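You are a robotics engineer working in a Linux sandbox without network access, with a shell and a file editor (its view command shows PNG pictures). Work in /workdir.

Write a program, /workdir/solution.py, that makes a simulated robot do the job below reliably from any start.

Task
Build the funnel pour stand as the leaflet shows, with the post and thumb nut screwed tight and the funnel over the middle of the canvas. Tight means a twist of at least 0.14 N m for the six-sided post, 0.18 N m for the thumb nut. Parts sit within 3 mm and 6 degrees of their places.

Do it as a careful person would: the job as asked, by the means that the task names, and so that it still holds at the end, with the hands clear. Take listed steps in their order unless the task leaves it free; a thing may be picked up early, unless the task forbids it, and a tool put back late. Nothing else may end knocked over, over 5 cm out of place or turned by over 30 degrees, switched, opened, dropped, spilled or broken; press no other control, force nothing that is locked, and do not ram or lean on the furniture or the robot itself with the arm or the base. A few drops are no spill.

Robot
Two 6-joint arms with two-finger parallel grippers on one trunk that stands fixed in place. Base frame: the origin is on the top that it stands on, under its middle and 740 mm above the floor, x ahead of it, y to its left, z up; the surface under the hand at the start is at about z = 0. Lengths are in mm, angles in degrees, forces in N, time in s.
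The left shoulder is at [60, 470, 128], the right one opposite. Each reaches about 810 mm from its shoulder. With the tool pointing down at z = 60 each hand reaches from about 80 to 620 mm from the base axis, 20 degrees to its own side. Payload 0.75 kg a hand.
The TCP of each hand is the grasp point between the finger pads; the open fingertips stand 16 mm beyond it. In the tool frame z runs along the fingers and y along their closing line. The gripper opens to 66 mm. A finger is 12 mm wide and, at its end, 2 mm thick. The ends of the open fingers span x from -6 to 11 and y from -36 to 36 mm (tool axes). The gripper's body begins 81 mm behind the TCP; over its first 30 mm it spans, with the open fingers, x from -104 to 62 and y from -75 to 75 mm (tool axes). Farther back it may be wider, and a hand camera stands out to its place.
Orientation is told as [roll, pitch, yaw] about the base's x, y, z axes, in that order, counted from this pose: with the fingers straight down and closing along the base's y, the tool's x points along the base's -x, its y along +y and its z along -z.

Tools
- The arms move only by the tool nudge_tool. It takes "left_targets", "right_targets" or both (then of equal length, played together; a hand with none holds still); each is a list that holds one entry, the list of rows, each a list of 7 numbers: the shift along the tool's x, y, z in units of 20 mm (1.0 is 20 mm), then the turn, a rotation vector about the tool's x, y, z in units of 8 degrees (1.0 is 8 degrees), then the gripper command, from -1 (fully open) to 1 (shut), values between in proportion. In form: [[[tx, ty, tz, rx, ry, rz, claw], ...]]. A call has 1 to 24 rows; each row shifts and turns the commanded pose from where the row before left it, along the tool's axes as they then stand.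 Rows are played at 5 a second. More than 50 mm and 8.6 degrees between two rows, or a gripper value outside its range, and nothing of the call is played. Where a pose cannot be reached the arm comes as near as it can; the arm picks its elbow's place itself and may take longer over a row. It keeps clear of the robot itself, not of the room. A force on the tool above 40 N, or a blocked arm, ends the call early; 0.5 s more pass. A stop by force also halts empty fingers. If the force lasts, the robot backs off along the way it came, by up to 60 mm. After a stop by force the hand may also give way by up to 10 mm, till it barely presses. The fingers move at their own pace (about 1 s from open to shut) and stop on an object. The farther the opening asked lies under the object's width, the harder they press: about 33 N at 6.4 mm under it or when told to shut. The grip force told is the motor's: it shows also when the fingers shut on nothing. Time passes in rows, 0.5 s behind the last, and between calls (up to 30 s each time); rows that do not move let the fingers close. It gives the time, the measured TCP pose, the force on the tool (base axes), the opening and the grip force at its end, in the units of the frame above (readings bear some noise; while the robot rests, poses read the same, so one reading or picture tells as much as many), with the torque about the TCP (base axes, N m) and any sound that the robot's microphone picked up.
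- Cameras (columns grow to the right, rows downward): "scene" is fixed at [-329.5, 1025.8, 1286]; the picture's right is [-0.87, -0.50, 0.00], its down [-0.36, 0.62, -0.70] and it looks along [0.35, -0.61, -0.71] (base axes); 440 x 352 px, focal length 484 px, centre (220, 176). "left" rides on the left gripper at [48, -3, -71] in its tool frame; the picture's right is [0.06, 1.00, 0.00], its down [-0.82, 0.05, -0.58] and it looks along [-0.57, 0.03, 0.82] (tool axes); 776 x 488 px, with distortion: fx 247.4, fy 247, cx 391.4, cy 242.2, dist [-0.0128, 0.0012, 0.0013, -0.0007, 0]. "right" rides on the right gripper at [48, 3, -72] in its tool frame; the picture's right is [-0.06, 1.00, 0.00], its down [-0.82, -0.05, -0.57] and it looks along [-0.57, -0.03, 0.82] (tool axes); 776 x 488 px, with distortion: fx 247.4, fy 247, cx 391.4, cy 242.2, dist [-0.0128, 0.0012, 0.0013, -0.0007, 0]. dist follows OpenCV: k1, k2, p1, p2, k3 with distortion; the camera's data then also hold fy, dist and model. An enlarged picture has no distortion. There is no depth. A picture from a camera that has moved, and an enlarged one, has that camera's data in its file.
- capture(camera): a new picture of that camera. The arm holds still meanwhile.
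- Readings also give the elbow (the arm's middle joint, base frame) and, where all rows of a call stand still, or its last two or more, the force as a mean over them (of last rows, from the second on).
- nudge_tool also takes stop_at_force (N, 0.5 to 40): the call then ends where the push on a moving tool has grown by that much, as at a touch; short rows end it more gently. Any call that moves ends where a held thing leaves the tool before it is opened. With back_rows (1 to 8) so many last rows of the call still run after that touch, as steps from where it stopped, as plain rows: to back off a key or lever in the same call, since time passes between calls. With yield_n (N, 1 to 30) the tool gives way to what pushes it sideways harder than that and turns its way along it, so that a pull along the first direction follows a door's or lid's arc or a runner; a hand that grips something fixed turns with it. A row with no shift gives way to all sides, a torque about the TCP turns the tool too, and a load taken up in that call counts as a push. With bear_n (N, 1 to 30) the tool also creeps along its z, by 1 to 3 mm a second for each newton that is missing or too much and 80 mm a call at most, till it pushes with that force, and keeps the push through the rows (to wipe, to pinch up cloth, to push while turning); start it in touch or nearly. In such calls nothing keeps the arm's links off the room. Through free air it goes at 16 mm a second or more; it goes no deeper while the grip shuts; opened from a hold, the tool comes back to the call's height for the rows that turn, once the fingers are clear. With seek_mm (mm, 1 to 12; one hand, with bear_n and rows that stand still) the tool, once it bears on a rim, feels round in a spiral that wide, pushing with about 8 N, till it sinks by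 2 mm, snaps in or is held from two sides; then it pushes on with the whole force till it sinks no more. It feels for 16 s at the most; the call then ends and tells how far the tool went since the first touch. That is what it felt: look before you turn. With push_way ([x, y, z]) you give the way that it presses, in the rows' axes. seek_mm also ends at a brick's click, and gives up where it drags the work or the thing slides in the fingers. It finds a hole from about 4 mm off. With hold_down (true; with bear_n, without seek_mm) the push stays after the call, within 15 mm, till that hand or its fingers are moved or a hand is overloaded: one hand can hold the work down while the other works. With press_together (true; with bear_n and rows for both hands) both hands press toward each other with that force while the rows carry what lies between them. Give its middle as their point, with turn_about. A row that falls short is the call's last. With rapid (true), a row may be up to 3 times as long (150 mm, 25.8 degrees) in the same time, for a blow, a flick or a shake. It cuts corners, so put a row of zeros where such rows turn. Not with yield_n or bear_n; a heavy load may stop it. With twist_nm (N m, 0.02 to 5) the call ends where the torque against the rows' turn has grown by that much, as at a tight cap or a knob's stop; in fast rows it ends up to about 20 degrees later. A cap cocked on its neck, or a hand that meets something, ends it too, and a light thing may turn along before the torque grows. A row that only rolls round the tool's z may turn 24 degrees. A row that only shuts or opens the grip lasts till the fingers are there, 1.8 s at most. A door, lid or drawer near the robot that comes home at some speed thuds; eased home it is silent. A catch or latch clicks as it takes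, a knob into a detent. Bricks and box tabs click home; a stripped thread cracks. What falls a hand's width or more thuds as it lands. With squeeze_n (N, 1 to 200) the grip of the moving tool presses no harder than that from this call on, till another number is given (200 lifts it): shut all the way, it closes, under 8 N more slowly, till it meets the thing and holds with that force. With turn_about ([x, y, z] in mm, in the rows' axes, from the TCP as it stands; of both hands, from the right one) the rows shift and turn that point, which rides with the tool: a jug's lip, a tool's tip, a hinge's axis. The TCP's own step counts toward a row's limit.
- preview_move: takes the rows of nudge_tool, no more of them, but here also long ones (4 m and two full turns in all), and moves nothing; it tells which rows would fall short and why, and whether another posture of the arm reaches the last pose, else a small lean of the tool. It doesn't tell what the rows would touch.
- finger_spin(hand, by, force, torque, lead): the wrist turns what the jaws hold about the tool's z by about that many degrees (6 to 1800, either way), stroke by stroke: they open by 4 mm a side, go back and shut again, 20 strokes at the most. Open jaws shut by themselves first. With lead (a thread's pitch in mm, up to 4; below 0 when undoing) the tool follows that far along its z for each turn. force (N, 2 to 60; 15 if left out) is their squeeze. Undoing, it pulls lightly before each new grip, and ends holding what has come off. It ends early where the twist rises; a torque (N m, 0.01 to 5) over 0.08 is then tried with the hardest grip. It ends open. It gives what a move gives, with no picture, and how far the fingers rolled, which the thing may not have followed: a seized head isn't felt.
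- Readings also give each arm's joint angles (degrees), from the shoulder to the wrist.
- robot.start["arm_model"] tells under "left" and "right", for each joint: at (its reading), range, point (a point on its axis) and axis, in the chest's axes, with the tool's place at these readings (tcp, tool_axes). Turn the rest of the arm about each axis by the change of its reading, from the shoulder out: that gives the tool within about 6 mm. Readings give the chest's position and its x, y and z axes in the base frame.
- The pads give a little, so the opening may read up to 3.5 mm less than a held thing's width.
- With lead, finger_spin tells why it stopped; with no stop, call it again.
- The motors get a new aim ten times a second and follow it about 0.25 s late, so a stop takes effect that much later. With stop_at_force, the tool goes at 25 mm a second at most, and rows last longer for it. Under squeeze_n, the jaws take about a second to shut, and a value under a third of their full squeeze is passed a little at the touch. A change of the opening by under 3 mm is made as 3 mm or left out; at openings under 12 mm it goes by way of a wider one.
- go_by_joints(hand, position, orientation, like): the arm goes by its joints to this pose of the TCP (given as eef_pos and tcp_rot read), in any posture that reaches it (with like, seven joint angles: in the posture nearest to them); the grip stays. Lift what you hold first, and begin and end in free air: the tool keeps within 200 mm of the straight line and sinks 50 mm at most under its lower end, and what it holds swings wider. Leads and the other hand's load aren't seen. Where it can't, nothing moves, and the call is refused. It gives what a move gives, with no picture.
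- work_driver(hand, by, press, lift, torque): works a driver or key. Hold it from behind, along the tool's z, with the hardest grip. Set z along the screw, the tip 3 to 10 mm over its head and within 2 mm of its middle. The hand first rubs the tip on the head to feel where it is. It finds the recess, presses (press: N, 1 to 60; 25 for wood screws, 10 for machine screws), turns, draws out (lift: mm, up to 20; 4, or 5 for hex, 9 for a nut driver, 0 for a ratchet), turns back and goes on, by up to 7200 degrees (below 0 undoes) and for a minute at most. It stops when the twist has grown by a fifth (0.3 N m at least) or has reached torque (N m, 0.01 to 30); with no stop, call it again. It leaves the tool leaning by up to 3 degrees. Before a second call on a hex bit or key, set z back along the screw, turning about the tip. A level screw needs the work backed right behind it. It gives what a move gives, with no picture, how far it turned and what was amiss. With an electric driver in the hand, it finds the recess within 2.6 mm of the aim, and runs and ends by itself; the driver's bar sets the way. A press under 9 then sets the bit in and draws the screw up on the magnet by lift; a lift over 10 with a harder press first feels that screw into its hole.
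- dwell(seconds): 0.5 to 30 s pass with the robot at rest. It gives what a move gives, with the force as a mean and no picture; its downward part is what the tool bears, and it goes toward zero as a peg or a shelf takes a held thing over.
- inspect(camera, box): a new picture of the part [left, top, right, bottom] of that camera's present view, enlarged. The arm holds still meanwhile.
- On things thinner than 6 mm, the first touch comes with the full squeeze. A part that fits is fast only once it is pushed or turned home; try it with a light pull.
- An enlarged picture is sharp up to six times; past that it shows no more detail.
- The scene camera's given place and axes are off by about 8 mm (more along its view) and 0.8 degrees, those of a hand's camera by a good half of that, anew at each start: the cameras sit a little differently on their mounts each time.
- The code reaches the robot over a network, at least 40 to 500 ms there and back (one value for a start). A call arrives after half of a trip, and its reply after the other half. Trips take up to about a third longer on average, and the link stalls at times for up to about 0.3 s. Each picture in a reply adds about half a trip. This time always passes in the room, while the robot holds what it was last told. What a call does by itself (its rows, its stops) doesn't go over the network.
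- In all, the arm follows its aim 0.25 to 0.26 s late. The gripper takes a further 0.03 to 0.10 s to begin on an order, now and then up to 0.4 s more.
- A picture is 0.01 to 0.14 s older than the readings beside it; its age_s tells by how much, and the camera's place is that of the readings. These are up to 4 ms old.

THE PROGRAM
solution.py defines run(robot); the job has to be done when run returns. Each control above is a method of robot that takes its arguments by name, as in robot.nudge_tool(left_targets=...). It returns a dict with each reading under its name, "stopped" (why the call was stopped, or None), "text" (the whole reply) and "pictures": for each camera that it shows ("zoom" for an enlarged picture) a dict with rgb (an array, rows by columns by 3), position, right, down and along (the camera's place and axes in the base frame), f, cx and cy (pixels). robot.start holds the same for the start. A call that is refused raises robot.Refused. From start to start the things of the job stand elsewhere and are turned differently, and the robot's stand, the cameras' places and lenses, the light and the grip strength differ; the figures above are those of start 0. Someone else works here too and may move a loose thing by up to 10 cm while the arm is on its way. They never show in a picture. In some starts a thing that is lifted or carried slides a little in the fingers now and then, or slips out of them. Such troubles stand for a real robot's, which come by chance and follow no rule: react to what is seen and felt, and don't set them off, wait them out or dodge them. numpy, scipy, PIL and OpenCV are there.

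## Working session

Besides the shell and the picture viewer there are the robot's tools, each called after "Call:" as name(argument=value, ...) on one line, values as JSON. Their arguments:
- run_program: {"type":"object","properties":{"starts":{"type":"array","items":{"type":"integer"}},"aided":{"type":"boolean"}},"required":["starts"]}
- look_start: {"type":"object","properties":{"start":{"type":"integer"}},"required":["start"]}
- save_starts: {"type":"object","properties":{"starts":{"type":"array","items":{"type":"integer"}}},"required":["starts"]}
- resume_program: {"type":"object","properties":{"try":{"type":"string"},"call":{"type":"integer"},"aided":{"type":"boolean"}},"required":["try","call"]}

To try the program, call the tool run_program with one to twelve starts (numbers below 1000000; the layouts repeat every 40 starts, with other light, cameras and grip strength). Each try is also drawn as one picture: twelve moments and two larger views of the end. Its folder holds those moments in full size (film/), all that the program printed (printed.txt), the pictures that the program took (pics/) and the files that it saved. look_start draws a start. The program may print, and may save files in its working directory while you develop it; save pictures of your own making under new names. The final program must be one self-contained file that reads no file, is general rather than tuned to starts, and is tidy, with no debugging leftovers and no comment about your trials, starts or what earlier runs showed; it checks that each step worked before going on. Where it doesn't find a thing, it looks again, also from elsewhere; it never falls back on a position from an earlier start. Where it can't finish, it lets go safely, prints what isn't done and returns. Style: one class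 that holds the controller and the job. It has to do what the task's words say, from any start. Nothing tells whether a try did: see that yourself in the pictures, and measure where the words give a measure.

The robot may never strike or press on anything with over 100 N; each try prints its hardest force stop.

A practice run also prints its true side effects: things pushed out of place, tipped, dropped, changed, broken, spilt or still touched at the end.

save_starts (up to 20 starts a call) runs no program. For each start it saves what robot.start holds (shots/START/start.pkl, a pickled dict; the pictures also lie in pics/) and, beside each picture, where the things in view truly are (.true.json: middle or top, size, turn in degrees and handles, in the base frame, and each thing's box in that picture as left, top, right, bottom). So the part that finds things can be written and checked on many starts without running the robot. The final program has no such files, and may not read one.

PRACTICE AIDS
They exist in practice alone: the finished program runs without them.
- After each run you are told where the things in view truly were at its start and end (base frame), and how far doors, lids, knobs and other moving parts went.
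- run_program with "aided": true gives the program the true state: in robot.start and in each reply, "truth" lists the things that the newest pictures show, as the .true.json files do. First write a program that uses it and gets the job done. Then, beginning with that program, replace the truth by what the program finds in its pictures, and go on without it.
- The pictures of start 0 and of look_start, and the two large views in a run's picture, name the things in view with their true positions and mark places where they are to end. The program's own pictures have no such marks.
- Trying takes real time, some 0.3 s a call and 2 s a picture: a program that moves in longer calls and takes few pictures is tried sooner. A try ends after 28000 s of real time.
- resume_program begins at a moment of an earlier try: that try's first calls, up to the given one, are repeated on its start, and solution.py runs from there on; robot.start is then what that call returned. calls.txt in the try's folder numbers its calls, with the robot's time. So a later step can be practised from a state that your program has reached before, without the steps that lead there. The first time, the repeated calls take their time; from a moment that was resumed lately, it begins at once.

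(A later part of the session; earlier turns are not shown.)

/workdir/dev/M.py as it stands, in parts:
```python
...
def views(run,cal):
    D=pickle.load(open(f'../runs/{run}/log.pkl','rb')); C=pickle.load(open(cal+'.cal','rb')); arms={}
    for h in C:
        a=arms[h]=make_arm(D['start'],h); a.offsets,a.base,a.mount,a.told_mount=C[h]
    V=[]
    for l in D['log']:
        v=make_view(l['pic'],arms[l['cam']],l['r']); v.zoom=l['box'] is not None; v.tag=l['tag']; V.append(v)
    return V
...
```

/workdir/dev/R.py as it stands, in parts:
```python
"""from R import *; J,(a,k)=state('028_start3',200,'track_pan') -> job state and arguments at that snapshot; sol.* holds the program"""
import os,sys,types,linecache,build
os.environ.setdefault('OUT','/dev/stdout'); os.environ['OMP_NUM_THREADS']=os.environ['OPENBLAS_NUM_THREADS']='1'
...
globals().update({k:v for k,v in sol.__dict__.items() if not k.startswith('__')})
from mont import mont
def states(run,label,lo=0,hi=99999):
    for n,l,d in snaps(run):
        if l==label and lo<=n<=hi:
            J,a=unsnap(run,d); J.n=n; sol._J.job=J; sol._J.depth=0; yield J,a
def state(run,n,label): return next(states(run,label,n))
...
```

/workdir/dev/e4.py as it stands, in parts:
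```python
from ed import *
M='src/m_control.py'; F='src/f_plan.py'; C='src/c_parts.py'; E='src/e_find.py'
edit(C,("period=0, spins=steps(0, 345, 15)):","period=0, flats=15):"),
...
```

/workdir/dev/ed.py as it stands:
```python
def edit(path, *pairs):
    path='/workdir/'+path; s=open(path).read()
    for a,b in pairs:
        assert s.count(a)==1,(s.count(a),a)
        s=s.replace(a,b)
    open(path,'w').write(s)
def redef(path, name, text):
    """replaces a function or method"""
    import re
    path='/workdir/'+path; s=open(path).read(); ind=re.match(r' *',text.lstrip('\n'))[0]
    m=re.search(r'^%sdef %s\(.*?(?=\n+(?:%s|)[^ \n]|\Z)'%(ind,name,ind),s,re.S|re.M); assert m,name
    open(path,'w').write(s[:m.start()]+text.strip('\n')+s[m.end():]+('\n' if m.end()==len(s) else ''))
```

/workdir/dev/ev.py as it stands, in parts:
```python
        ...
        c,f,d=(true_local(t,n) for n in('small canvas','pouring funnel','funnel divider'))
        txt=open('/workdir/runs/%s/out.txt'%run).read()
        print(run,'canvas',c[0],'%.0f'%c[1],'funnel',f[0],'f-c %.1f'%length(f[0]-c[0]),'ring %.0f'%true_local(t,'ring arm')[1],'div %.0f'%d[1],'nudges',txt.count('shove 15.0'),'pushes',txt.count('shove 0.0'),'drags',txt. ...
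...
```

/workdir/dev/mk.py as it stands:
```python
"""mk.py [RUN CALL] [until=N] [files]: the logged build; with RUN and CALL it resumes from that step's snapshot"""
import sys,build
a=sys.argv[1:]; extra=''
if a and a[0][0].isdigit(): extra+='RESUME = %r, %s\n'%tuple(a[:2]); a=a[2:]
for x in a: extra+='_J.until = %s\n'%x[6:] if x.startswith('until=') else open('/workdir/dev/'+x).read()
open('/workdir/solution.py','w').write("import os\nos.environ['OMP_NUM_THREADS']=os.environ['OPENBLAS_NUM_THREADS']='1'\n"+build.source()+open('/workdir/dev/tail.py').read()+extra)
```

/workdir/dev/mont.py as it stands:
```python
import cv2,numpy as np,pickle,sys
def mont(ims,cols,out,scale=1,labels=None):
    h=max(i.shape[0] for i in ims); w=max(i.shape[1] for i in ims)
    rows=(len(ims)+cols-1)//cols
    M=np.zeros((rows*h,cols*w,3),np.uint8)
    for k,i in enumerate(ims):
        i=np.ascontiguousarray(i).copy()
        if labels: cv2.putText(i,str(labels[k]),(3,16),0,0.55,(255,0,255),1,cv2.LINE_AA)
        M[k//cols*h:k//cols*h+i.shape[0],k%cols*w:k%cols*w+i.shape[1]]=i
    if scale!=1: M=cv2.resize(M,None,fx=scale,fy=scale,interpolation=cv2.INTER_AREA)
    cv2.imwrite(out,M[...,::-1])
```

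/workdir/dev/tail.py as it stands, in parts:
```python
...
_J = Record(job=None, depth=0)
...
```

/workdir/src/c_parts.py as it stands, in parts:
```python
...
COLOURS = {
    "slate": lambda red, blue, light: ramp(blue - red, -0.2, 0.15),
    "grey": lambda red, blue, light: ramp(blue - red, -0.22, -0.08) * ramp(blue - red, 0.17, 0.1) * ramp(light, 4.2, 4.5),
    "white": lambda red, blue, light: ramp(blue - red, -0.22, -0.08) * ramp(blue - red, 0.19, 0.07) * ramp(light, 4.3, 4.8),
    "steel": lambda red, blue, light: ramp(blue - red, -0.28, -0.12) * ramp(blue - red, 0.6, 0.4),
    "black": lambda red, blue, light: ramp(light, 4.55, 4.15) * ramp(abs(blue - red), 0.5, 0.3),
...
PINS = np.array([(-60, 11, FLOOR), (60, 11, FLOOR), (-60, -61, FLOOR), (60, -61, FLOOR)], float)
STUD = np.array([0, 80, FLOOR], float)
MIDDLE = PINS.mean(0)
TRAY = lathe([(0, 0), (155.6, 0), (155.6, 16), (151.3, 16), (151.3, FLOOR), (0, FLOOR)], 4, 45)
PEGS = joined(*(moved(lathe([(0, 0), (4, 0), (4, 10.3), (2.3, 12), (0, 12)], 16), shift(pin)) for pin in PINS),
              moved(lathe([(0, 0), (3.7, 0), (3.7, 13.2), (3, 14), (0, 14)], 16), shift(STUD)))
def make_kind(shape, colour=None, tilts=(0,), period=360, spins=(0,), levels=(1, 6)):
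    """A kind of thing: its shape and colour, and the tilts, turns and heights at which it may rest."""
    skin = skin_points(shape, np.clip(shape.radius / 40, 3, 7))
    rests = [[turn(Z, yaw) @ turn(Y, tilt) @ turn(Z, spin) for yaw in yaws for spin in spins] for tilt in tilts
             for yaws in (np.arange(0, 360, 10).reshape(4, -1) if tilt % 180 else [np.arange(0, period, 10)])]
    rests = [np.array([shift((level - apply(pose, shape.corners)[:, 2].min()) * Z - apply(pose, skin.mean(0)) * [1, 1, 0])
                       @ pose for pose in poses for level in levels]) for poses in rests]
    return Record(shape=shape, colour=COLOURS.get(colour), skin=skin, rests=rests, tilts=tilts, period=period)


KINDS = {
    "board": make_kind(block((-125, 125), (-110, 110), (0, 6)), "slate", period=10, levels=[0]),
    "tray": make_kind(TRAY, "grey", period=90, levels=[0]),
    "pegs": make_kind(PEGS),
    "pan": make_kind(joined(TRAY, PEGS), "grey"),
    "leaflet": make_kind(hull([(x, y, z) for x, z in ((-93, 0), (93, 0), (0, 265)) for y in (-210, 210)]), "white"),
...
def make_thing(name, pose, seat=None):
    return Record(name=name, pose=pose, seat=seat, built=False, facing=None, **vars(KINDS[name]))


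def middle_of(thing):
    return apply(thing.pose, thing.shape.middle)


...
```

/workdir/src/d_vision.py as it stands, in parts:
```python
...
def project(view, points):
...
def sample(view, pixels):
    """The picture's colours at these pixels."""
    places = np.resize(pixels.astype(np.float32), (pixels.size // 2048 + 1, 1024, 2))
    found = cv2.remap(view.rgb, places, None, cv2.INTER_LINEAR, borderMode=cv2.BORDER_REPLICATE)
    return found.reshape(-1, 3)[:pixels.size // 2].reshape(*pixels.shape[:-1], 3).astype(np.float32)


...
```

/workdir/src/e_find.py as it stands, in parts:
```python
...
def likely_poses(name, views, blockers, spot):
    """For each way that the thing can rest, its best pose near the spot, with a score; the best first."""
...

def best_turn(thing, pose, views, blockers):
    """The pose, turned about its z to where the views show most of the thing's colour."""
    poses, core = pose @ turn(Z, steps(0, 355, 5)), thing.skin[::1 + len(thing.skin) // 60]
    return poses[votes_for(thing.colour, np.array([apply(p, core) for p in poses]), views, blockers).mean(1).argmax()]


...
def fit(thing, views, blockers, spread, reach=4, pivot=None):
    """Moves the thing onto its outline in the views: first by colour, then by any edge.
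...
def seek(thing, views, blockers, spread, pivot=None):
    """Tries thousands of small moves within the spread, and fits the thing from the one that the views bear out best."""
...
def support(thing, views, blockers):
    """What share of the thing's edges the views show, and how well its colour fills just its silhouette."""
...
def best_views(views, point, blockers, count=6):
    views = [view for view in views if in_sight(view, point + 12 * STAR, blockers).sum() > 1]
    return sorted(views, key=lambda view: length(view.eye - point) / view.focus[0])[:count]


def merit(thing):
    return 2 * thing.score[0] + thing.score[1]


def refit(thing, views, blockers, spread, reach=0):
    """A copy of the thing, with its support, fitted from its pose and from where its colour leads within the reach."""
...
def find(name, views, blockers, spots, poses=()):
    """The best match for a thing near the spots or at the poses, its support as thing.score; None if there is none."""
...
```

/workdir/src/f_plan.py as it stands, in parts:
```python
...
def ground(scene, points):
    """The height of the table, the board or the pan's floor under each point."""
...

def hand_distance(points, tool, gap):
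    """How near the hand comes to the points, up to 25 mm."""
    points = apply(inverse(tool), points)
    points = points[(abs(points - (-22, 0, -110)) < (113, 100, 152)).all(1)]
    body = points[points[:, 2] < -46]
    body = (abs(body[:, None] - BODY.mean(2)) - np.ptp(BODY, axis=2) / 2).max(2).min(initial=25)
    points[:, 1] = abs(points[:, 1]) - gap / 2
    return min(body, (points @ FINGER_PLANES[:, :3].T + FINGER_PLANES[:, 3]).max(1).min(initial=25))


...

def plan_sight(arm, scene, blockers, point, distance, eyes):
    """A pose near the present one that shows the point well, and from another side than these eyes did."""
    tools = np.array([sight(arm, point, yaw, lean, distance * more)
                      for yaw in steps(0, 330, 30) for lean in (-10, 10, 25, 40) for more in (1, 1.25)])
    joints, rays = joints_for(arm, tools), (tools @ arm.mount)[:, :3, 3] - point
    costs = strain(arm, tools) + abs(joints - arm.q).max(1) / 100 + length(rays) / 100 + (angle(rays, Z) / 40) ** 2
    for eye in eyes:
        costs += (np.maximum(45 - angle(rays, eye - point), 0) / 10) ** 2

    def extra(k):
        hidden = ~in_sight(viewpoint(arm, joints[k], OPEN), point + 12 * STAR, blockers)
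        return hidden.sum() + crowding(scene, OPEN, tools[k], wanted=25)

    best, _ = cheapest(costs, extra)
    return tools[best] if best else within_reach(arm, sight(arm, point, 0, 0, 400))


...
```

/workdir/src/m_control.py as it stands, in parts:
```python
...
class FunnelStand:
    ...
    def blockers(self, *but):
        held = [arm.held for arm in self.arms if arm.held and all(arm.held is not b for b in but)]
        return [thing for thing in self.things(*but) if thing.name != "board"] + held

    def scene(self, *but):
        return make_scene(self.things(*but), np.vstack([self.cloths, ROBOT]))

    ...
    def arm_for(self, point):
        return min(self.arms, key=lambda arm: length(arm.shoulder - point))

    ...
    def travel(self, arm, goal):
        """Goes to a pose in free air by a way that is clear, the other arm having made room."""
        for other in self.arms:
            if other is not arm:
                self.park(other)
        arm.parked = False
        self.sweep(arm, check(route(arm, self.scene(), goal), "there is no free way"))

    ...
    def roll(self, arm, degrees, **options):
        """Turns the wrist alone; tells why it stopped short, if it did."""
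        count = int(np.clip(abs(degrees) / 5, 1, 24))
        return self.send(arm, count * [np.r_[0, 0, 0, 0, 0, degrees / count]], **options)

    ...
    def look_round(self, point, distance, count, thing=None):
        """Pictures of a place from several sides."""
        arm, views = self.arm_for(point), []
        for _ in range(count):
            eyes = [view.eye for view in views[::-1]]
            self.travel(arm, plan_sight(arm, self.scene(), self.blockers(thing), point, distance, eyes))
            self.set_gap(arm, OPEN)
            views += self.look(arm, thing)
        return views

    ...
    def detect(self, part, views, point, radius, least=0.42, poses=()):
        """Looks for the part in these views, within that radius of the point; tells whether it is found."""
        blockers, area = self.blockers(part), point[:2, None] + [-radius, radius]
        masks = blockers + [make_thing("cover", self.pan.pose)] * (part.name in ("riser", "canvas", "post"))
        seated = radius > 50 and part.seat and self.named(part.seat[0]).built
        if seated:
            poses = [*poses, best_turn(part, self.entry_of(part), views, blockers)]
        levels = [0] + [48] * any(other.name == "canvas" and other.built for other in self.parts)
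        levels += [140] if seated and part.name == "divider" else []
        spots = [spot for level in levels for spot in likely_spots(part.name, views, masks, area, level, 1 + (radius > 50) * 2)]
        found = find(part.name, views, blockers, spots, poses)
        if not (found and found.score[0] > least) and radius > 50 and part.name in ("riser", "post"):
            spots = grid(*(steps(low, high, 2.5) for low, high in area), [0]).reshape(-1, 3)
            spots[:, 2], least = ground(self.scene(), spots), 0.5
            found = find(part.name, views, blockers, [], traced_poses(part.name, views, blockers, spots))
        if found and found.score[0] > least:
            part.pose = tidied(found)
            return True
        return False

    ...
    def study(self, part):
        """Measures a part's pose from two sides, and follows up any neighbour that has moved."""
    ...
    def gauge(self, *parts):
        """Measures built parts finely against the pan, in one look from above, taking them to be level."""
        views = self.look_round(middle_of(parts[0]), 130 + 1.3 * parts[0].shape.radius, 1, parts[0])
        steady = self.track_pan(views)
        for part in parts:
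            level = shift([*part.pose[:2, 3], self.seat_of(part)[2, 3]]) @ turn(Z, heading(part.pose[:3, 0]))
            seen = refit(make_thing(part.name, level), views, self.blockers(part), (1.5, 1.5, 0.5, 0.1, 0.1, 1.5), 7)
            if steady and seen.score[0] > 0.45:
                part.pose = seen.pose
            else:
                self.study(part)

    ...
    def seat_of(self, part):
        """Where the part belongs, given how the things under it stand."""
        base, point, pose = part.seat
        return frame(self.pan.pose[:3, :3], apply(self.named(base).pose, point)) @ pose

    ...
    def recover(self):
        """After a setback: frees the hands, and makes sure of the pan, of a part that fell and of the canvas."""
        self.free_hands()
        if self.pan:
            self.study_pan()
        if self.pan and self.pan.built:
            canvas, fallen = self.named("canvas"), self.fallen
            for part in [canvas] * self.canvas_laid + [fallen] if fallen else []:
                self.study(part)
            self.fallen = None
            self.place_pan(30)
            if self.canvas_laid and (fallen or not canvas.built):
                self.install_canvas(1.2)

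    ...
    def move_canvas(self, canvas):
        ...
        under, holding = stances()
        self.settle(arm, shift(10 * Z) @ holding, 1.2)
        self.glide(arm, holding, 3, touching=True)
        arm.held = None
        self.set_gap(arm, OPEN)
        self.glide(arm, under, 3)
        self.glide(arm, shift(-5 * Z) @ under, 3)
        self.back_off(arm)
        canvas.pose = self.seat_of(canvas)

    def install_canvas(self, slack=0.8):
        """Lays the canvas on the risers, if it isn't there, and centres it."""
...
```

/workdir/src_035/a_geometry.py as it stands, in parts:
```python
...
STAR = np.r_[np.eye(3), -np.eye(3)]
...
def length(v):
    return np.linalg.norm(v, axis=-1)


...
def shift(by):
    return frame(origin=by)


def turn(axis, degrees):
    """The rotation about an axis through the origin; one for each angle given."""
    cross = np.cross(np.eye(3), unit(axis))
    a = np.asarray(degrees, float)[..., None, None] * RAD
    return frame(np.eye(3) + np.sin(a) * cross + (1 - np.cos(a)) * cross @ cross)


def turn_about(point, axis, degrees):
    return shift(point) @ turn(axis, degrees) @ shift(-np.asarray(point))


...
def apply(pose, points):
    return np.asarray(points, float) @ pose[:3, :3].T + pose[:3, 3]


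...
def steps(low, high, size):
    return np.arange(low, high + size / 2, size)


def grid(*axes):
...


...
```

View /workdir/pics/a.png

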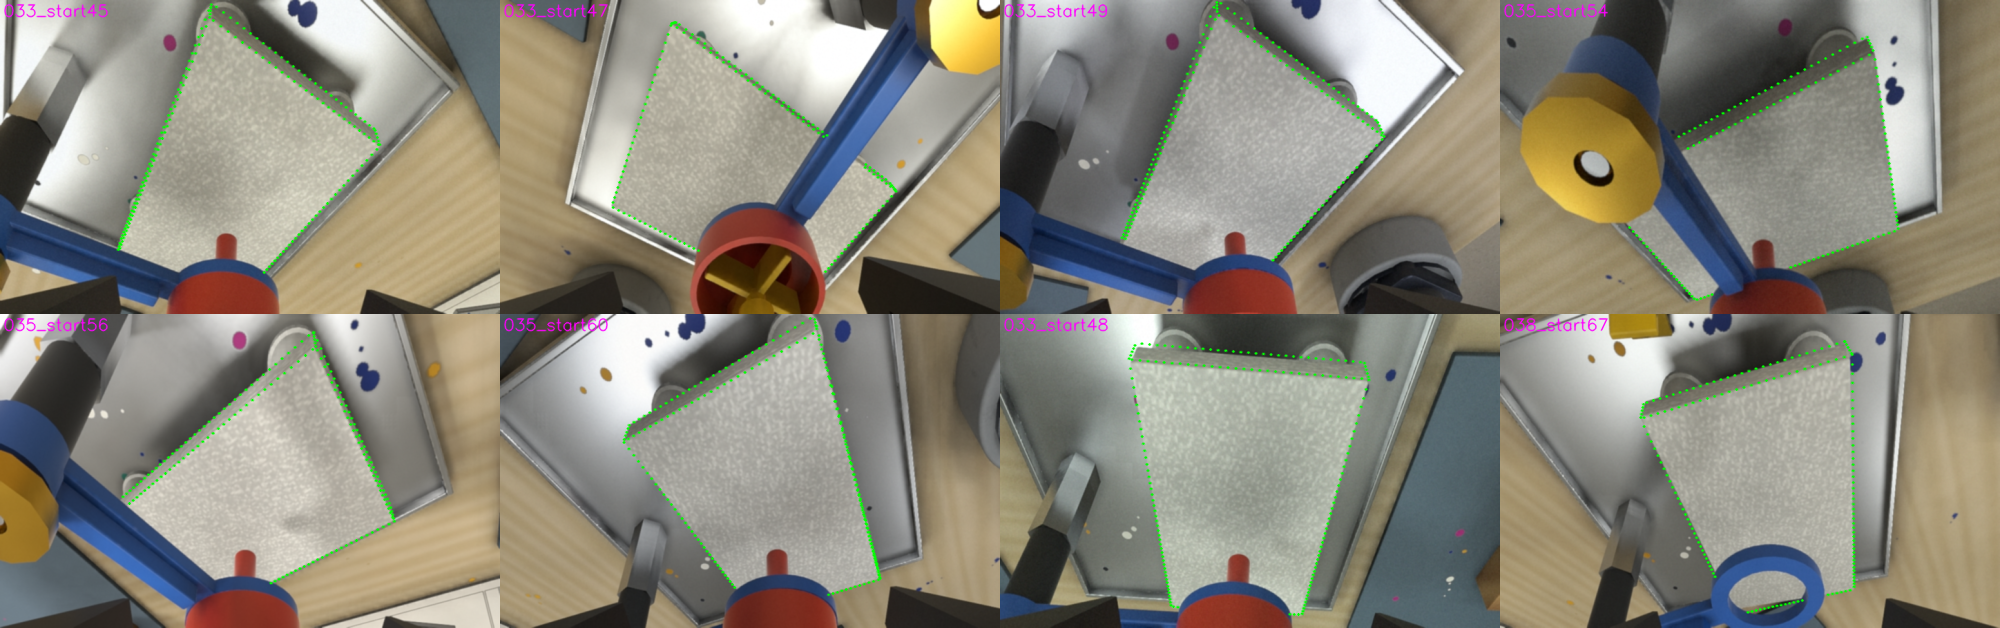

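```bash
cd /workdir/dev; cat ed.py; cat > e1.py <<'E'
from ed import *
edit('src/c_parts.py',
('''    return Record(shape=shape, colour=COLOURS.get(colour), skin=skin, rests=rests, tilts=tilts, period=period)''',
'''    widths = length(shape.corners[:, :2])
    waist = shape.corners[widths > 0.8 * widths.max(), 2]
    return Record(shape=shape, colour=COLOURS.get(colour), skin=skin, rests=rests, tilts=tilts, period=period,
                  flip=turn_about((waist.min() + waist.max()) / 2 * Z, X, 180))'''))
redef('src/e_find.py','find','''def find(name, views, blockers, scene, spots, poses=()):
    """The best match for a thing near the spots or at the poses, either way round; None if there is none."""
    radius = KINDS[name].shape.radius

    def match(pose, close):
        thing = make_thing(name, pose)
        near = best_views(views, middle_of(thing), blockers)
        if near:
            if close:
                seek(thing, near, blockers, (2, 2, 2, 70 / radius, 70 / radius, 8 if name == "post" else 150 / radius))
            fit(thing, near, blockers, (8, 8, 4, 8, 8, 15), 0 if close else max(5, radius / 10))
            thing.score = support(thing, near, blockers)
        return near and thing

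    def best(things):
        return max(filter(None, things), key=lambda thing: merit(thing) - max(sunk(scene, thing) - 1.5, 0) / 6, default=None)

    guesses = sorted((guess for spot in spots for guess in likely_poses(name, views, blockers, spot)), key=lambda g: -g[0])
    guesses = [pose for score, pose in guesses[:8] if score > max(0.15, 0.7 * guesses[0][0])]
    nudges = [(0 * X, 0), (X, 20), (-X, -20), (Y, 0), (-Y, 30)] if name == "post" else [(0 * X, 0)]
    found = best([match(shift(4 * way) @ pose @ turn(Z, spin), True) for pose in poses for way, spin in nudges]
                 + [match(pose, False) for pose in [*poses, *guesses]])
    return best([found, match(found.pose @ found.flip, True)]) if found and name not in ("canvas", "sleeve") else found
''')
edit('src/e_find.py',
('''def best_turn(''','''def traced_canvas(pose, view):
    """The pose, shifted and turned in its plane, in which all four sides of the canvas's top run along edges."""
    spots, found = grid(steps(-125, 125, 1), steps(-100, 100, 1), [16])[:, :, 0], []
    for turned in pose @ turn(Z, steps(-40, 40, 1)):
        plan, scores = sample(view, project(view, apply(turned, spots))), 1
        for axis, (half, span) in enumerate([(75, 100), (50, 150)]):
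            edges = length(ndimage.uniform_filter1d(np.gradient(plan, axis=axis), 20, 1 - axis))
            edges = ndimage.uniform_filter1d(np.minimum(edges, 15), span, 1 - axis)
            scores = scores * np.roll(edges, half, axis) * np.roll(edges, -half, axis)
        scores, middles = scores[75:-75, 50:-50], spots[75:-75, 50:-50].reshape(-1, 3)
        found.append((scores.max(), turned @ shift(middles[scores.argmax()] * [1, 1, 0])))
    return max(found, key=lambda pair: pair[0])[1]


def best_turn('''))
edit('src/f_plan.py',
('''def hand_distance(''','''def sunk(scene, thing):
    """How far the thing would reach into the ground."""
    corners = apply(thing.pose, thing.shape.corners)
    foot = corners[corners[:, 2].argmin()]
    return ground(scene, np.array([foot, middle_of(thing)])).min() - foot[2]


def hand_distance('''),
('''def plan_sight(arm, scene, blockers, point, distance, eyes):
    """A pose near the present one that shows the point well, and from another side than these eyes did."""
''','''def plan_sight(arm, scene, blockers, marks, distance, eyes):
    """A pose near the present one that shows the marks well, and from another side than these eyes did."""
    point = marks.mean(0)
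'''),
('''point + 12 * STAR, blockers)
        return hidden''','''marks, blockers)
        return hidden'''))
edit('src/m_control.py',
('''        arm, views = self.arm_for(point), []
        for _ in range(count):
            eyes = [view.eye for view in views[::-1]]
            self.travel(arm, plan_sight(arm, self.scene(), self.blockers(thing), point, distance, eyes))
''','''        arm, views = self.arm_for(point), []
        marks = apply(thing.pose, RIM) if thing and thing.name == "canvas" and thing.built else point + 12 * STAR
        for _ in range(count):
            eyes = [view.eye for view in views]
            self.travel(arm, plan_sight(arm, self.scene(), self.blockers(thing), marks, distance, eyes))
'''),
('''        blockers, area = self.blockers(part), point[:2, None] + [-radius, radius]
''','''        blockers, scene, area = self.blockers(part), self.scene(), point[:2, None] + [-radius, radius]
'''),
('''find(part.name, views, blockers, spots, poses)''','''find(part.name, views, blockers, scene, spots, poses)'''),
('''ground(self.scene(), spots), 0.5''','''ground(scene, spots), 0.5'''),
('''find(part.name, views, blockers, [], traced''','''find(part.name, views, blockers, scene, [], traced'''),
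('''            seen = refit(make_thing(part.name, level), views, self.blockers(part), (1.5, 1.5, 0.5, 0.1, 0.1, 1.5), 7)
            if steady and seen.score[0] > 0.45:
''','''            pale, blockers, spread = part.name == "canvas", self.blockers(part), (1.5, 1.5, 0.5, 0.1, 0.1, 1.5)
            seen = refit(make_thing(part.name, level), views, blockers, spread, 0 if pale else 7)
            if pale:
                traced = refit(make_thing("canvas", traced_canvas(level, views[0])), views, blockers, spread)
                seen = traced if traced.score[0] > seen.score[0] + 0.03 else seen
            if steady and seen.score[0] > (0.57 if pale else 0.45):
'''),
('''            for part in [canvas] * self.canvas_laid + [fallen] if fallen else []:
                self.study(part)
''','''            if fallen and self.canvas_laid:
                self.gauge(canvas)
            if fallen:
                self.study(fallen)
'''),
('''        canvas.pose = self.seat_of(canvas)

''','''        canvas.pose, canvas.built = self.seat_of(canvas), True

'''))
edit('src/c_parts.py',('''MIDDLE = PINS.mean(0)
''','''MIDDLE = PINS.mean(0)
RIM = np.delete(grid((-75, 0, 75), (-50, 0, 50), [16]).reshape(-1, 3), 4, 0)
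'''))
E
python3 e1.py; cat > t1.py <<'E'
from R import *
sol._J.depth=0
for run,ns in (('038_start63',(1115,1124,1133,1141,1168,1208)),):
    for n in ns:
        J,(a,k)=state(run,n,'detect'); print(n,J.detect(*a,**k))
for l in open('/workdir/runs/038_start67/out.txt'):
    if 'find nut' in l:
        n=int(l[1:5]); print(l.rstrip())
        if n>57:
            J,(a,k)=state('038_start67',n,'detect')
            if a[0].name=='nut': J.detect(*a,**k)
E
python3 t1.py
```

```text
def edit(path, *pairs):
    path='/workdir/'+path; s=open(path).read()
    for a,b in pairs:
        assert s.count(a)==1,(s.count(a),a)
        s=s.replace(a,b)
    open(path,'w').write(s)
def redef(path, name, text):
    """replaces a function or method"""
    import re
    path='/workdir/'+path; s=open(path).read(); ind=re.match(r' *',text.lstrip('\n'))[0]
    m=re.search(r'^%sdef %s\(.*?(?=\n+(?:%s|)[^ \n]|\Z)'%(ind,name,ind),s,re.S|re.M); assert m,name
    open(path,'w').write(s[:m.start()]+text.strip('\n')+s[m.end():]+('\n' if m.end()==len(s) else ''))
1115 False
1124 False
1133 True
1141 True
1168 True
1208 True
#57     find nut [ 186.5 -325.6    0.3] t4 h-127 0.65/0.73
#784    find nut [ 186.1 -325.2    0.3] t1 h-161 0.74/0.96
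#821    find nut [ 211.6 -164.5   55.2] t41 h28 0.22/0.16
#821    find nut [ 284.7 -295.5    0.2] t1 h-2 0.74/0.51
#829    find nut [ 284.2 -295.     1. ] t1 h145 0.73/0.90
#881    find nut [ 283.1 -293.4    2. ] t1 h-1 0.79/0.91
#924    find nut [292.6 -43.1 141.8] t4 h30 0.69/0.88
#1112   find nut [291.3 -43.5 142.6] t3 h168 0.75/0.91
#1299   find nut [291.5 -42.5 143. ] t4 h-10 0.74/0.90
   20.9] t178 h180 0.68/0.91 
#0    find nut [ 283.  -293.6   21.9] t179 h176 0.71/0.91 
#0    find nut [292.6 -43.1 141.8] t4 h30 0.69/0.88 
#0    find nut [291.3 -43.5 142.6] t3 h168 0.75/0.91 
#0    find nut [291.5 -42.5 143. ] t4 h-10 0.74/0.90 
```

```bash
cd /workdir/dev; sed -i "s#^import os,sys,types,linecache,build#import os,sys,types,linecache,build#; s#^from mont import mont#from mont import mont\nsol.log=lambda *a:print('  ',*a)#" R.py; cat > t1.py <<'E'
from R import *
for run,ns in (('038_start63',(1115,1124,1133,1141,1168,1208,1226)),):
    for n in ns:
        J,(a,k)=state(run,n,'detect'); print(n,J.detect(*a,**k))
E
python3 t1.py; cat > t2.py <<'E'
from R import *
import glob,os
# every find of the ordinary runs: does the new find agree with the old?
sol.log=lambda *a:None
import sys
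for run in sorted(map(os.path.basename,glob.glob('/workdir/runs/'+sys.argv[1]))):
    old=[l for l in open('/workdir/runs/%s/out.txt'%run) if ' find ' in l]
    new=[]
    sol.log=lambda *a:new.append(' '.join(map(str,a)))
    for J,(a,k) in states(run,'detect'): J.detect(*a,**k)
    new=[l for l in new if l.startswith('find')]
    import re
    num=lambda l:np.array([float(x) for x in re.findall(r'-?\d+\.?\d*',l[l.index('['):])[:4]]) if '[' in l else np.zeros(4)
    bad=[(o.strip(),n) for o,n in zip(old,new) if abs(num(o)-num(n)).max()>2]
    print(run,len(old),len(new),len(bad),flush=True)
    for b in bad: print('   ',*b)
E
(python3 t2.py '035_start5[4-7]' > /tmp/o1 2>&1 &  python3 t2.py '035_start[56][9012]' > /tmp/o2 2>&1; wait); cat /tmp/o1 /tmp/o2
```

```text
   find funnel [ 341.5 -155.6   49.1] t102 h-116 0.34/0.54 
1115 False
   find funnel [ 344.2 -144.4   67.9] t120 h-36 0.30/0.36 
1124 False
   find funnel [ 337.9 -153.5   60.5] t113 h-28 0.62/0.91 
1133 True
   find funnel [ 338.1 -153.    61. ] t113 h-49 0.81/0.90 
1141 True
   find funnel [ 338.2 -153.3   61. ] t113 h-45 0.68/0.91 
1168 True
   find funnel [150.   24.  209.6] t180 h48 0.82/0.91 (3s)
1208 True
   find funnel [147.6  19.1 208.8] t179 h15 0.82/0.86 (3s)
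1226 True
035_start54 35 35 0
035_start55 35 35 1
    #519    find sleeve [ 445.7 -307.2    7.9] t90 h76 0.83/0.75 find sleeve [ 495.  -315.7    8.4] t90 h-95 0.83/0.75 
035_start56 35 35 0
035_start57 37 37 0
035_start59 37 37 0
035_start60 38 38 1
    #57     find sleeve [ 503.9 -257.9    7.4] t89 h135 0.66/0.84 find sleeve [ 453.9 -255.4    8.4] t91 h-125 0.65/0.83 
035_start61 35 35 0
035_start62 36 36 0
```

```bash
cd /workdir/dev; python3 mk.py; python3 -c "import ast;ast.parse(open('/workdir/solution.py').read())"; tail -3 /workdir/solution.py
```

```text
    except Halt: log('HALT'); print('halted in step', _J.step)
    except Exception as e: log(traceback.format_exc()); print('CRASH', repr(e))
    log('END t=%.0f cpu=%.0f mem=%d' % (_J.job.reading['t'], time.process_time(), resource.getrusage(resource.RUSAGE_SELF).ru_maxrss / 1024))
```

Call:
run_program(starts=[68,69,70,71,72,73], aided=true)

```text
start 68: the program ran to its end; ended at 1788 s after 1115 calls; force stops 0; side effects: none; picture: runs/039_start68/film.png
truly, at the start (base frame, mm): drip pan middle [385.0, -95.0, 11.0], turned 91.0 degrees; canvas riser middle [322.0, 93.0, 21.0], turned -168.0 degrees; canvas riser middle [457.0, 227.0, 21.0], turned 95.0 degrees; canvas riser middle [462.0, 102.0, 21.0], turned 82.0 degrees; canvas riser middle [399.0, 74.0, 19.0], turned -150.0 degrees; small canvas middle [330.0, 188.0, 49.0], turned -85.0 degrees; spacer sleeve middle [460.0, -353.0, 31.0], turned 0.0 degrees; ring arm middle [335.0, -400.0, 16.0], turned -90.0 degrees; pouring funnel middle [380.0, -281.0, 43.0], turned 153.0 degrees; funnel divider middle [273.0, -256.0, 28.0], turned 59.0 degrees; six-sided post middle [455.0, -435.0, 82.0], turned 90.0 degrees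; thumb nut middle [257.0, -339.0, 14.0], turned -1.0 degrees; riser board middle [370.0, 191.0, 21.0], turned -85.0 degrees; funnel board middle [365.0, -355.0, 31.0], turned -90.0 degrees; funnel stand leaflet middle [643.0, -69.0, 133.0], turned -88.0 degrees
truly, at the end (base frame, mm): drip pan middle [264.0, -48.0, 11.0], turned 96.0 degrees; canvas riser middle [319.0, 18.0, 23.0], turned 45.0 degrees; canvas riser middle [260.0, -108.0, 23.0], turned 99.0 degrees; canvas riser middle [246.0, 10.0, 23.0], turned 180.0 degrees; canvas riser middle [331.0, -101.0, 23.0], turned -132.0 degrees; small canvas middle [288.0, -45.0, 46.0], turned -85.0 degrees; spacer sleeve middle [184.0, -56.0, 101.0], turned -26.0 degrees; ring arm middle [244.0, -49.0, 136.0], turned 97.0 degrees; pouring funnel middle [289.0, -45.0, 121.0], turned 163.0 degrees; funnel divider middle [290.0, -46.0, 158.0], turned -174.0 degrees; six-sided post middle [185.0, -56.0, 84.0], turned -23.0 degrees; thumb nut middle [185.0, -56.0, 154.0], turned 136.0 degrees; yellow towel middle [335.0, 436.0, 22.0], its own corners [[279.0, 481.0, 1.0], [241.0, 396.0, 28.0], [267.0, 369.0, 1.0], [474.0, 374.0, 3.0]], 28% lying open; funnel board middle [365.0, -355.0, 31.0], turned -90.0 degrees; riser board middle [370.0, 191.0, 21.0], turned -85.0 degrees; red painting t-shirt middle [307.0, -629.0, 35.0], its own corners (two of the hem, then the upper outer ends) [[247.0, -653.0, 1.0], [297.0, -606.0, 1.0], [412.0, -639.0, 1.0], [331.0, -668.0, 1.0]], the middle of its top edge [322.0, -650.0, 77.0], 17% lying open
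The stand is built.

start 69: the program ran to its end; ended at 1931 s after 1029 calls; force stops 0; side effects: none; picture: runs/039_start69/film.png
truly, at the start (base frame, mm): drip pan middle [335.0, -1.0, 11.0], turned -8.0 degrees; canvas riser middle [379.0, 374.0, 21.0], turned -16.0 degrees; canvas riser middle [201.0, 234.0, 21.0], turned 57.0 degrees; canvas riser middle [405.0, 260.0, 21.0], turned 94.0 degrees; canvas riser middle [372.0, 197.0, 21.0], turned -13.0 degrees; small canvas middle [273.0, 279.0, 49.0], turned -86.0 degrees; spacer sleeve middle [464.0, -166.0, 14.0], turned 85.0 degrees; ring arm middle [285.0, -300.0, 16.0], turned -90.0 degrees; pouring funnel middle [390.0, -195.0, 49.0], turned 90.0 degrees; funnel divider middle [299.0, -175.0, 28.0], turned -100.0 degrees; six-sided post middle [405.0, -335.0, 82.0], turned 90.0 degrees; thumb nut middle [229.0, -223.0, 14.0], turned 118.0 degrees; funnel board middle [315.0, -255.0, 31.0], turned -90.0 degrees; riser board middle [313.0, 282.0, 21.0], turned -86.0 degrees; funnel stand leaflet middle [584.0, -31.0, 133.0], turned -90.0 degrees; yellow towel middle [285.0, 536.0, 22.0], its own corners [[229.0, 580.0, 1.0], [191.0, 496.0, 28.0], [217.0, 469.0, 1.0], [425.0, 474.0, 3.0]], 28% lying open
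truly, at the end (base frame, mm): drip pan middle [196.0, -26.0, 11.0], turned 5.0 degrees; canvas riser middle [136.0, -20.0, 23.0], turned -176.0 degrees; canvas riser middle [262.0, -82.0, 23.0], turned -14.0 degrees; canvas riser middle [256.0, -10.0, 23.0], turned -75.0 degrees; canvas riser middle [142.0, -91.0, 23.0], turned -67.0 degrees; small canvas middle [198.0, -51.0, 46.0], turned 5.0 degrees; spacer sleeve middle [190.0, 54.0, 101.0], turned -19.0 degrees; ring arm middle [195.0, -6.0, 136.0], turned 5.0 degrees; pouring funnel middle [199.0, -50.0, 121.0], turned -11.0 degrees; funnel divider middle [199.0, -49.0, 158.0], turned -86.0 degrees; six-sided post middle [190.0, 54.0, 84.0], turned 50.0 degrees; thumb nut middle [190.0, 54.0, 154.0], turned -129.0 degrees; riser board middle [313.0, 280.0, 21.0], turned -85.0 degrees; red painting t-shirt middle [256.0, -529.0, 35.0], its own corners (two of the hem, then the upper outer ends) [[196.0, -553.0, 1.0], [247.0, -506.0, 1.0], [362.0, -540.0, 1.0], [280.0, -568.0, 1.0]], the middle of its top edge [272.0, -550.0, 77.0], 17% lying open; funnel board middle [312.0, -256.0, 31.0], turned -91.0 degrees; yellow towel middle [285.0, 536.0, 22.0], its own corners [[229.0, 580.0, 1.0], [191.0, 496.0, 28.0], [217.0, 469.0, 1.0], [425.0, 474.0, 3.0]], 28% lying open
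The stand is built.

start 70: the program ran to its end; ended at 1545 s after 924 calls; force stops 0; side effects: none; picture: runs/039_start70/film.png
truly, at the start (base frame, mm): drip pan middle [352.0, 70.0, 11.0], turned -89.0 degrees; canvas riser middle [430.0, 355.0, 21.0], turned -51.0 degrees; canvas riser middle [453.0, 297.0, 21.0], turned 114.0 degrees; canvas riser middle [333.0, 227.0, 21.0], turned -167.0 degrees; canvas riser middle [265.0, 221.0, 21.0], turned 155.0 degrees; small canvas middle [325.0, 325.0, 49.0], turned -90.0 degrees; spacer sleeve middle [488.0, -217.0, 31.0], turned -66.0 degrees; ring arm middle [335.0, -250.0, 16.0], turned -90.0 degrees; pouring funnel middle [440.0, -145.0, 49.0], turned 90.0 degrees; funnel divider middle [341.0, -143.0, 28.0], turned 147.0 degrees; six-sided post middle [455.0, -285.0, 82.0], turned 90.0 degrees; thumb nut middle [256.0, -140.0, 14.0], turned -148.0 degrees; funnel board middle [365.0, -205.0, 31.0], turned -90.0 degrees; riser board middle [365.0, 325.0, 21.0], turned -90.0 degrees; funnel stand leaflet middle [643.0, 27.0, 133.0], turned -88.0 degrees; red painting t-shirt middle [306.0, -479.0, 35.0], its own corners (two of the hem, then the upper outer ends) [[247.0, -503.0, 1.0], [297.0, -456.0, 1.0], [412.0, -489.0, 1.0], [331.0, -518.0, 1.0]], the middle of its top edge [322.0, -500.0, 77.0], 17% lying open
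truly, at the end (base frame, mm): drip pan middle [190.0, 27.0, 11.0], turned -86.0 degrees; canvas riser middle [206.0, -31.0, 23.0], turned 139.0 degrees; canvas riser middle [134.0, -37.0, 23.0], turned -18.0 degrees; small canvas middle [166.0, 26.0, 46.0], turned 94.0 degrees; spacer sleeve middle [270.0, 33.0, 101.0], turned 176.0 degrees; ring arm middle [210.0, 28.0, 136.0], turned -85.0 degrees; pouring funnel middle [166.0, 26.0, 121.0], turned -27.0 degrees; funnel divider middle [165.0, 26.0, 159.0], turned 94.0 degrees; six-sided post middle [270.0, 33.0, 84.0], turned -146.0 degrees; thumb nut middle [270.0, 33.0, 154.0], turned 46.0 degrees; red painting t-shirt middle [306.0, -479.0, 35.0], its own corners (two of the hem, then the upper outer ends) [[247.0, -503.0, 1.0], [297.0, -456.0, 1.0], [412.0, -489.0, 1.0], [331.0, -518.0, 1.0]], the middle of its top edge [322.0, -500.0, 77.0], 17% lying open; riser board middle [365.0, 325.0, 21.0], turned -90.0 degrees; funnel board middle [364.0, -205.0, 31.0], turned -90.0 degrees; yellow towel middle [335.0, 586.0, 22.0], its own corners [[279.0, 631.0, 1.0], [241.0, 546.0, 28.0], [267.0, 519.0, 1.0], [474.0, 524.0, 3.0]], 28% lying open
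The stand is built.

start 71: the program ran to its end; ended at 1637 s after 973 calls; force stops 0; side effects: none; picture: runs/039_start71/film.png
truly, at the start (base frame, mm): drip pan middle [319.0, 6.0, 11.0], turned -83.0 degrees; canvas riser middle [379.0, 377.0, 21.0], turned -21.0 degrees; canvas riser middle [201.0, 223.0, 21.0], turned -151.0 degrees; canvas riser middle [403.0, 250.0, 21.0], turned 90.0 degrees; canvas riser middle [376.0, 300.0, 21.0], turned -63.0 degrees; small canvas middle [273.0, 279.0, 49.0], turned -90.0 degrees; spacer sleeve middle [349.0, -355.0, 31.0], turned 172.0 degrees; ring arm middle [285.0, -300.0, 16.0], turned -90.0 degrees; pouring funnel middle [437.0, -256.0, 22.0], turned 48.0 degrees; funnel divider middle [249.0, -222.0, 28.0], turned 156.0 degrees; six-sided post middle [405.0, -335.0, 82.0], turned 90.0 degrees; thumb nut middle [136.0, -242.0, 8.0], turned -97.0 degrees; funnel board middle [315.0, -255.0, 31.0], turned -90.0 degrees; funnel stand leaflet middle [590.0, -4.0, 133.0], turned -88.0 degrees; riser board middle [313.0, 279.0, 21.0], turned -90.0 degrees; red painting t-shirt middle [256.0, -529.0, 35.0], its own corners (two of the hem, then the upper outer ends) [[196.0, -553.0, 1.0], [247.0, -506.0, 1.0], [362.0, -540.0, 1.0], [280.0, -568.0, 1.0]], the middle of its top edge [272.0, -550.0, 77.0], 17% lying open
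truly, at the end (base frame, mm): drip pan middle [189.0, -16.0, 11.0], turned -97.0 degrees; canvas riser middle [208.0, 42.0, 23.0], turned -25.0 degrees; canvas riser middle [122.0, -68.0, 23.0], turned 145.0 degrees; canvas riser middle [136.0, 51.0, 23.0], turned 55.0 degrees; canvas riser middle [193.0, -77.0, 23.0], turned 24.0 degrees; small canvas middle [166.0, -12.0, 46.0], turned 83.0 degrees; spacer sleeve middle [268.0, -25.0, 101.0], turned 87.0 degrees; ring arm middle [209.0, -18.0, 136.0], turned -97.0 degrees; pouring funnel middle [165.0, -13.0, 121.0], turned 98.0 degrees; funnel divider middle [165.0, -14.0, 159.0], turned 173.0 degrees; six-sided post middle [269.0, -25.0, 84.0], turned -83.0 degrees; thumb nut middle [269.0, -25.0, 154.0], turned -107.0 degrees; riser board middle [313.0, 279.0, 21.0], turned -90.0 degrees; red painting t-shirt middle [256.0, -529.0, 35.0], its own corners (two of the hem, then the upper outer ends) [[196.0, -553.0, 1.0], [247.0, -506.0, 1.0], [362.0, -540.0, 1.0], [280.0, -568.0, 1.0]], the middle of its top edge [272.0, -550.0, 77.0], 17% lying open; funnel board middle [313.0, -255.0, 31.0], turned -91.0 degrees; yellow towel middle [285.0, 536.0, 22.0], its own corners [[229.0, 580.0, 1.0], [191.0, 496.0, 28.0], [217.0, 469.0, 1.0], [425.0, 474.0, 3.0]], 28% lying open
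Setback: the nut has moved
The stand is built.

start 72: the program ran to its end; ended at 1700 s after 916 calls; force stops 0; side effects: none; picture: runs/039_start72/film.png
truly, at the start (base frame, mm): drip pan middle [296.0, -38.0, 11.0], turned 171.0 degrees; canvas riser middle [206.0, 138.0, 21.0], turned 105.0 degrees; canvas riser middle [381.0, 267.0, 21.0], turned -125.0 degrees; canvas riser middle [347.0, 141.0, 21.0], turned 75.0 degrees; canvas riser middle [405.0, 138.0, 21.0], turned 90.0 degrees; small canvas middle [275.0, 225.0, 49.0], turned -90.0 degrees; spacer sleeve middle [210.0, -203.0, 31.0], turned -78.0 degrees; ring arm middle [285.0, -350.0, 16.0], turned -90.0 degrees; pouring funnel middle [390.0, -245.0, 49.0], turned 90.0 degrees; funnel divider middle [247.0, -261.0, 28.0], turned -150.0 degrees; six-sided post middle [405.0, -385.0, 82.0], turned 90.0 degrees; thumb nut middle [153.0, -313.0, 8.0], turned -108.0 degrees; funnel board middle [315.0, -305.0, 31.0], turned -90.0 degrees; funnel stand leaflet middle [584.0, -25.0, 133.0], turned -89.0 degrees; riser board middle [315.0, 225.0, 21.0], turned -90.0 degrees; red painting t-shirt middle [256.0, -579.0, 35.0], its own corners (two of the hem, then the upper outer ends) [[196.0, -603.0, 1.0], [247.0, -556.0, 1.0], [362.0, -590.0, 1.0], [280.0, -618.0, 1.0]], the middle of its top edge [272.0, -600.0, 77.0], 17% lying open
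truly, at the end (base frame, mm): drip pan middle [261.0, -12.0, 11.0], turned 176.0 degrees; canvas riser middle [206.0, 54.0, 23.0], turned 12.0 degrees; canvas riser middle [320.0, -27.0, 23.0], turned 175.0 degrees; canvas riser middle [201.0, -19.0, 23.0], turned -154.0 degrees; small canvas middle [299.0, 38.0, 31.0], turned 177.0 degrees; spacer sleeve middle [210.0, -203.0, 31.0], turned -78.0 degrees; ring arm middle [285.0, -350.0, 16.0], turned -90.0 degrees; pouring funnel middle [390.0, -245.0, 49.0], turned 90.0 degrees; funnel divider middle [247.0, -261.0, 28.0], turned -150.0 degrees; six-sided post middle [405.0, -385.0, 82.0], turned 90.0 degrees; thumb nut middle [153.0, -313.0, 8.0], turned -108.0 degrees; yellow towel middle [285.0, 486.0, 22.0], its own corners [[229.0, 530.0, 1.0], [191.0, 446.0, 28.0], [217.0, 419.0, 1.0], [425.0, 424.0, 3.0]], 28% lying open; funnel board middle [315.0, -305.0, 31.0], turned -90.0 degrees; riser board middle [315.0, 224.0, 21.0], turned -90.0 degrees; funnel stand leaflet middle [584.0, -25.0, 133.0], turned -89.0 degrees
truly, parts that move: light switch rocker turns from -7 (shut) to 7 (open) degrees: 7 at the start, 7 to 7 on the way, 7 at the end
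Setback: the canvas isn't to be found
Setback: the canvas isn't to be found
Setback: the canvas isn't to be found
Setback: the canvas isn't to be found
Setback: the canvas isn't to be found
halted in step 7

start 73: the program ran to its end; ended at 1679 s after 981 calls; force stops 1, the hardest at 40 N; side effects: none; picture: runs/039_start73/film.png
truly, at the start (base frame, mm): drip pan middle [367.0, -38.0, 11.0], turned -91.0 degrees; canvas riser middle [431.0, 319.0, 21.0], turned -95.0 degrees; canvas riser middle [309.0, 127.0, 21.0], turned -41.0 degrees; canvas riser middle [417.0, 188.0, 21.0], turned -16.0 degrees; canvas riser middle [454.0, 237.0, 21.0], turned 2.0 degrees; small canvas middle [325.0, 225.0, 49.0], turned -90.0 degrees; spacer sleeve middle [467.0, -303.0, 31.0], turned 134.0 degrees; ring arm middle [325.0, -359.0, 16.0], turned -113.0 degrees; pouring funnel middle [388.0, -217.0, 43.0], turned -180.0 degrees; funnel divider middle [297.0, -199.0, 28.0], turned 14.0 degrees; six-sided post middle [455.0, -385.0, 82.0], turned 90.0 degrees; thumb nut middle [250.0, -259.0, 14.0], turned -87.0 degrees; funnel board middle [365.0, -305.0, 31.0], turned -90.0 degrees; riser board middle [365.0, 225.0, 21.0], turned -90.0 degrees; red painting t-shirt middle [306.0, -579.0, 35.0], its own corners (two of the hem, then the upper outer ends) [[246.0, -603.0, 1.0], [297.0, -556.0, 1.0], [412.0, -590.0, 1.0], [330.0, -618.0, 1.0]], the middle of its top edge [322.0, -600.0, 77.0], 17% lying open; funnel stand leaflet middle [634.0, -34.0, 133.0], turned -92.0 degrees
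truly, at the end (base frame, mm): drip pan middle [224.0, -21.0, 11.0], turned -111.0 degrees; canvas riser middle [254.0, 31.0, 23.0], turned 142.0 degrees; canvas riser middle [145.0, -57.0, 23.0], turned 150.0 degrees; canvas riser middle [188.0, 56.0, 23.0], turned 80.0 degrees; canvas riser middle [213.0, -82.0, 23.0], turned -30.0 degrees; small canvas middle [199.0, -13.0, 46.0], turned -111.0 degrees; spacer sleeve middle [298.0, -50.0, 101.0], turned 98.0 degrees; ring arm middle [242.0, -28.0, 136.0], turned -111.0 degrees; pouring funnel middle [201.0, -13.0, 121.0], turned 86.0 degrees; funnel divider middle [200.0, -14.0, 158.0], turned -21.0 degrees; six-sided post middle [298.0, -50.0, 84.0], turned -36.0 degrees; thumb nut middle [298.0, -50.0, 154.0], turned 169.0 degrees; yellow towel middle [335.0, 486.0, 22.0], its own corners [[279.0, 530.0, 1.0], [241.0, 446.0, 28.0], [267.0, 419.0, 1.0], [475.0, 424.0, 3.0]], 28% lying open; funnel board middle [365.0, -305.0, 31.0], turned -90.0 degrees; riser board middle [365.0, 225.0, 21.0], turned -90.0 degrees; red painting t-shirt middle [306.0, -579.0, 35.0], its own corners (two of the hem, then the upper outer ends) [[246.0, -603.0, 1.0], [297.0, -556.0, 1.0], [412.0, -590.0, 1.0], [330.0, -618.0, 1.0]], the middle of its top edge [322.0, -600.0, 77.0], 17% lying open
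The stand is built.
```

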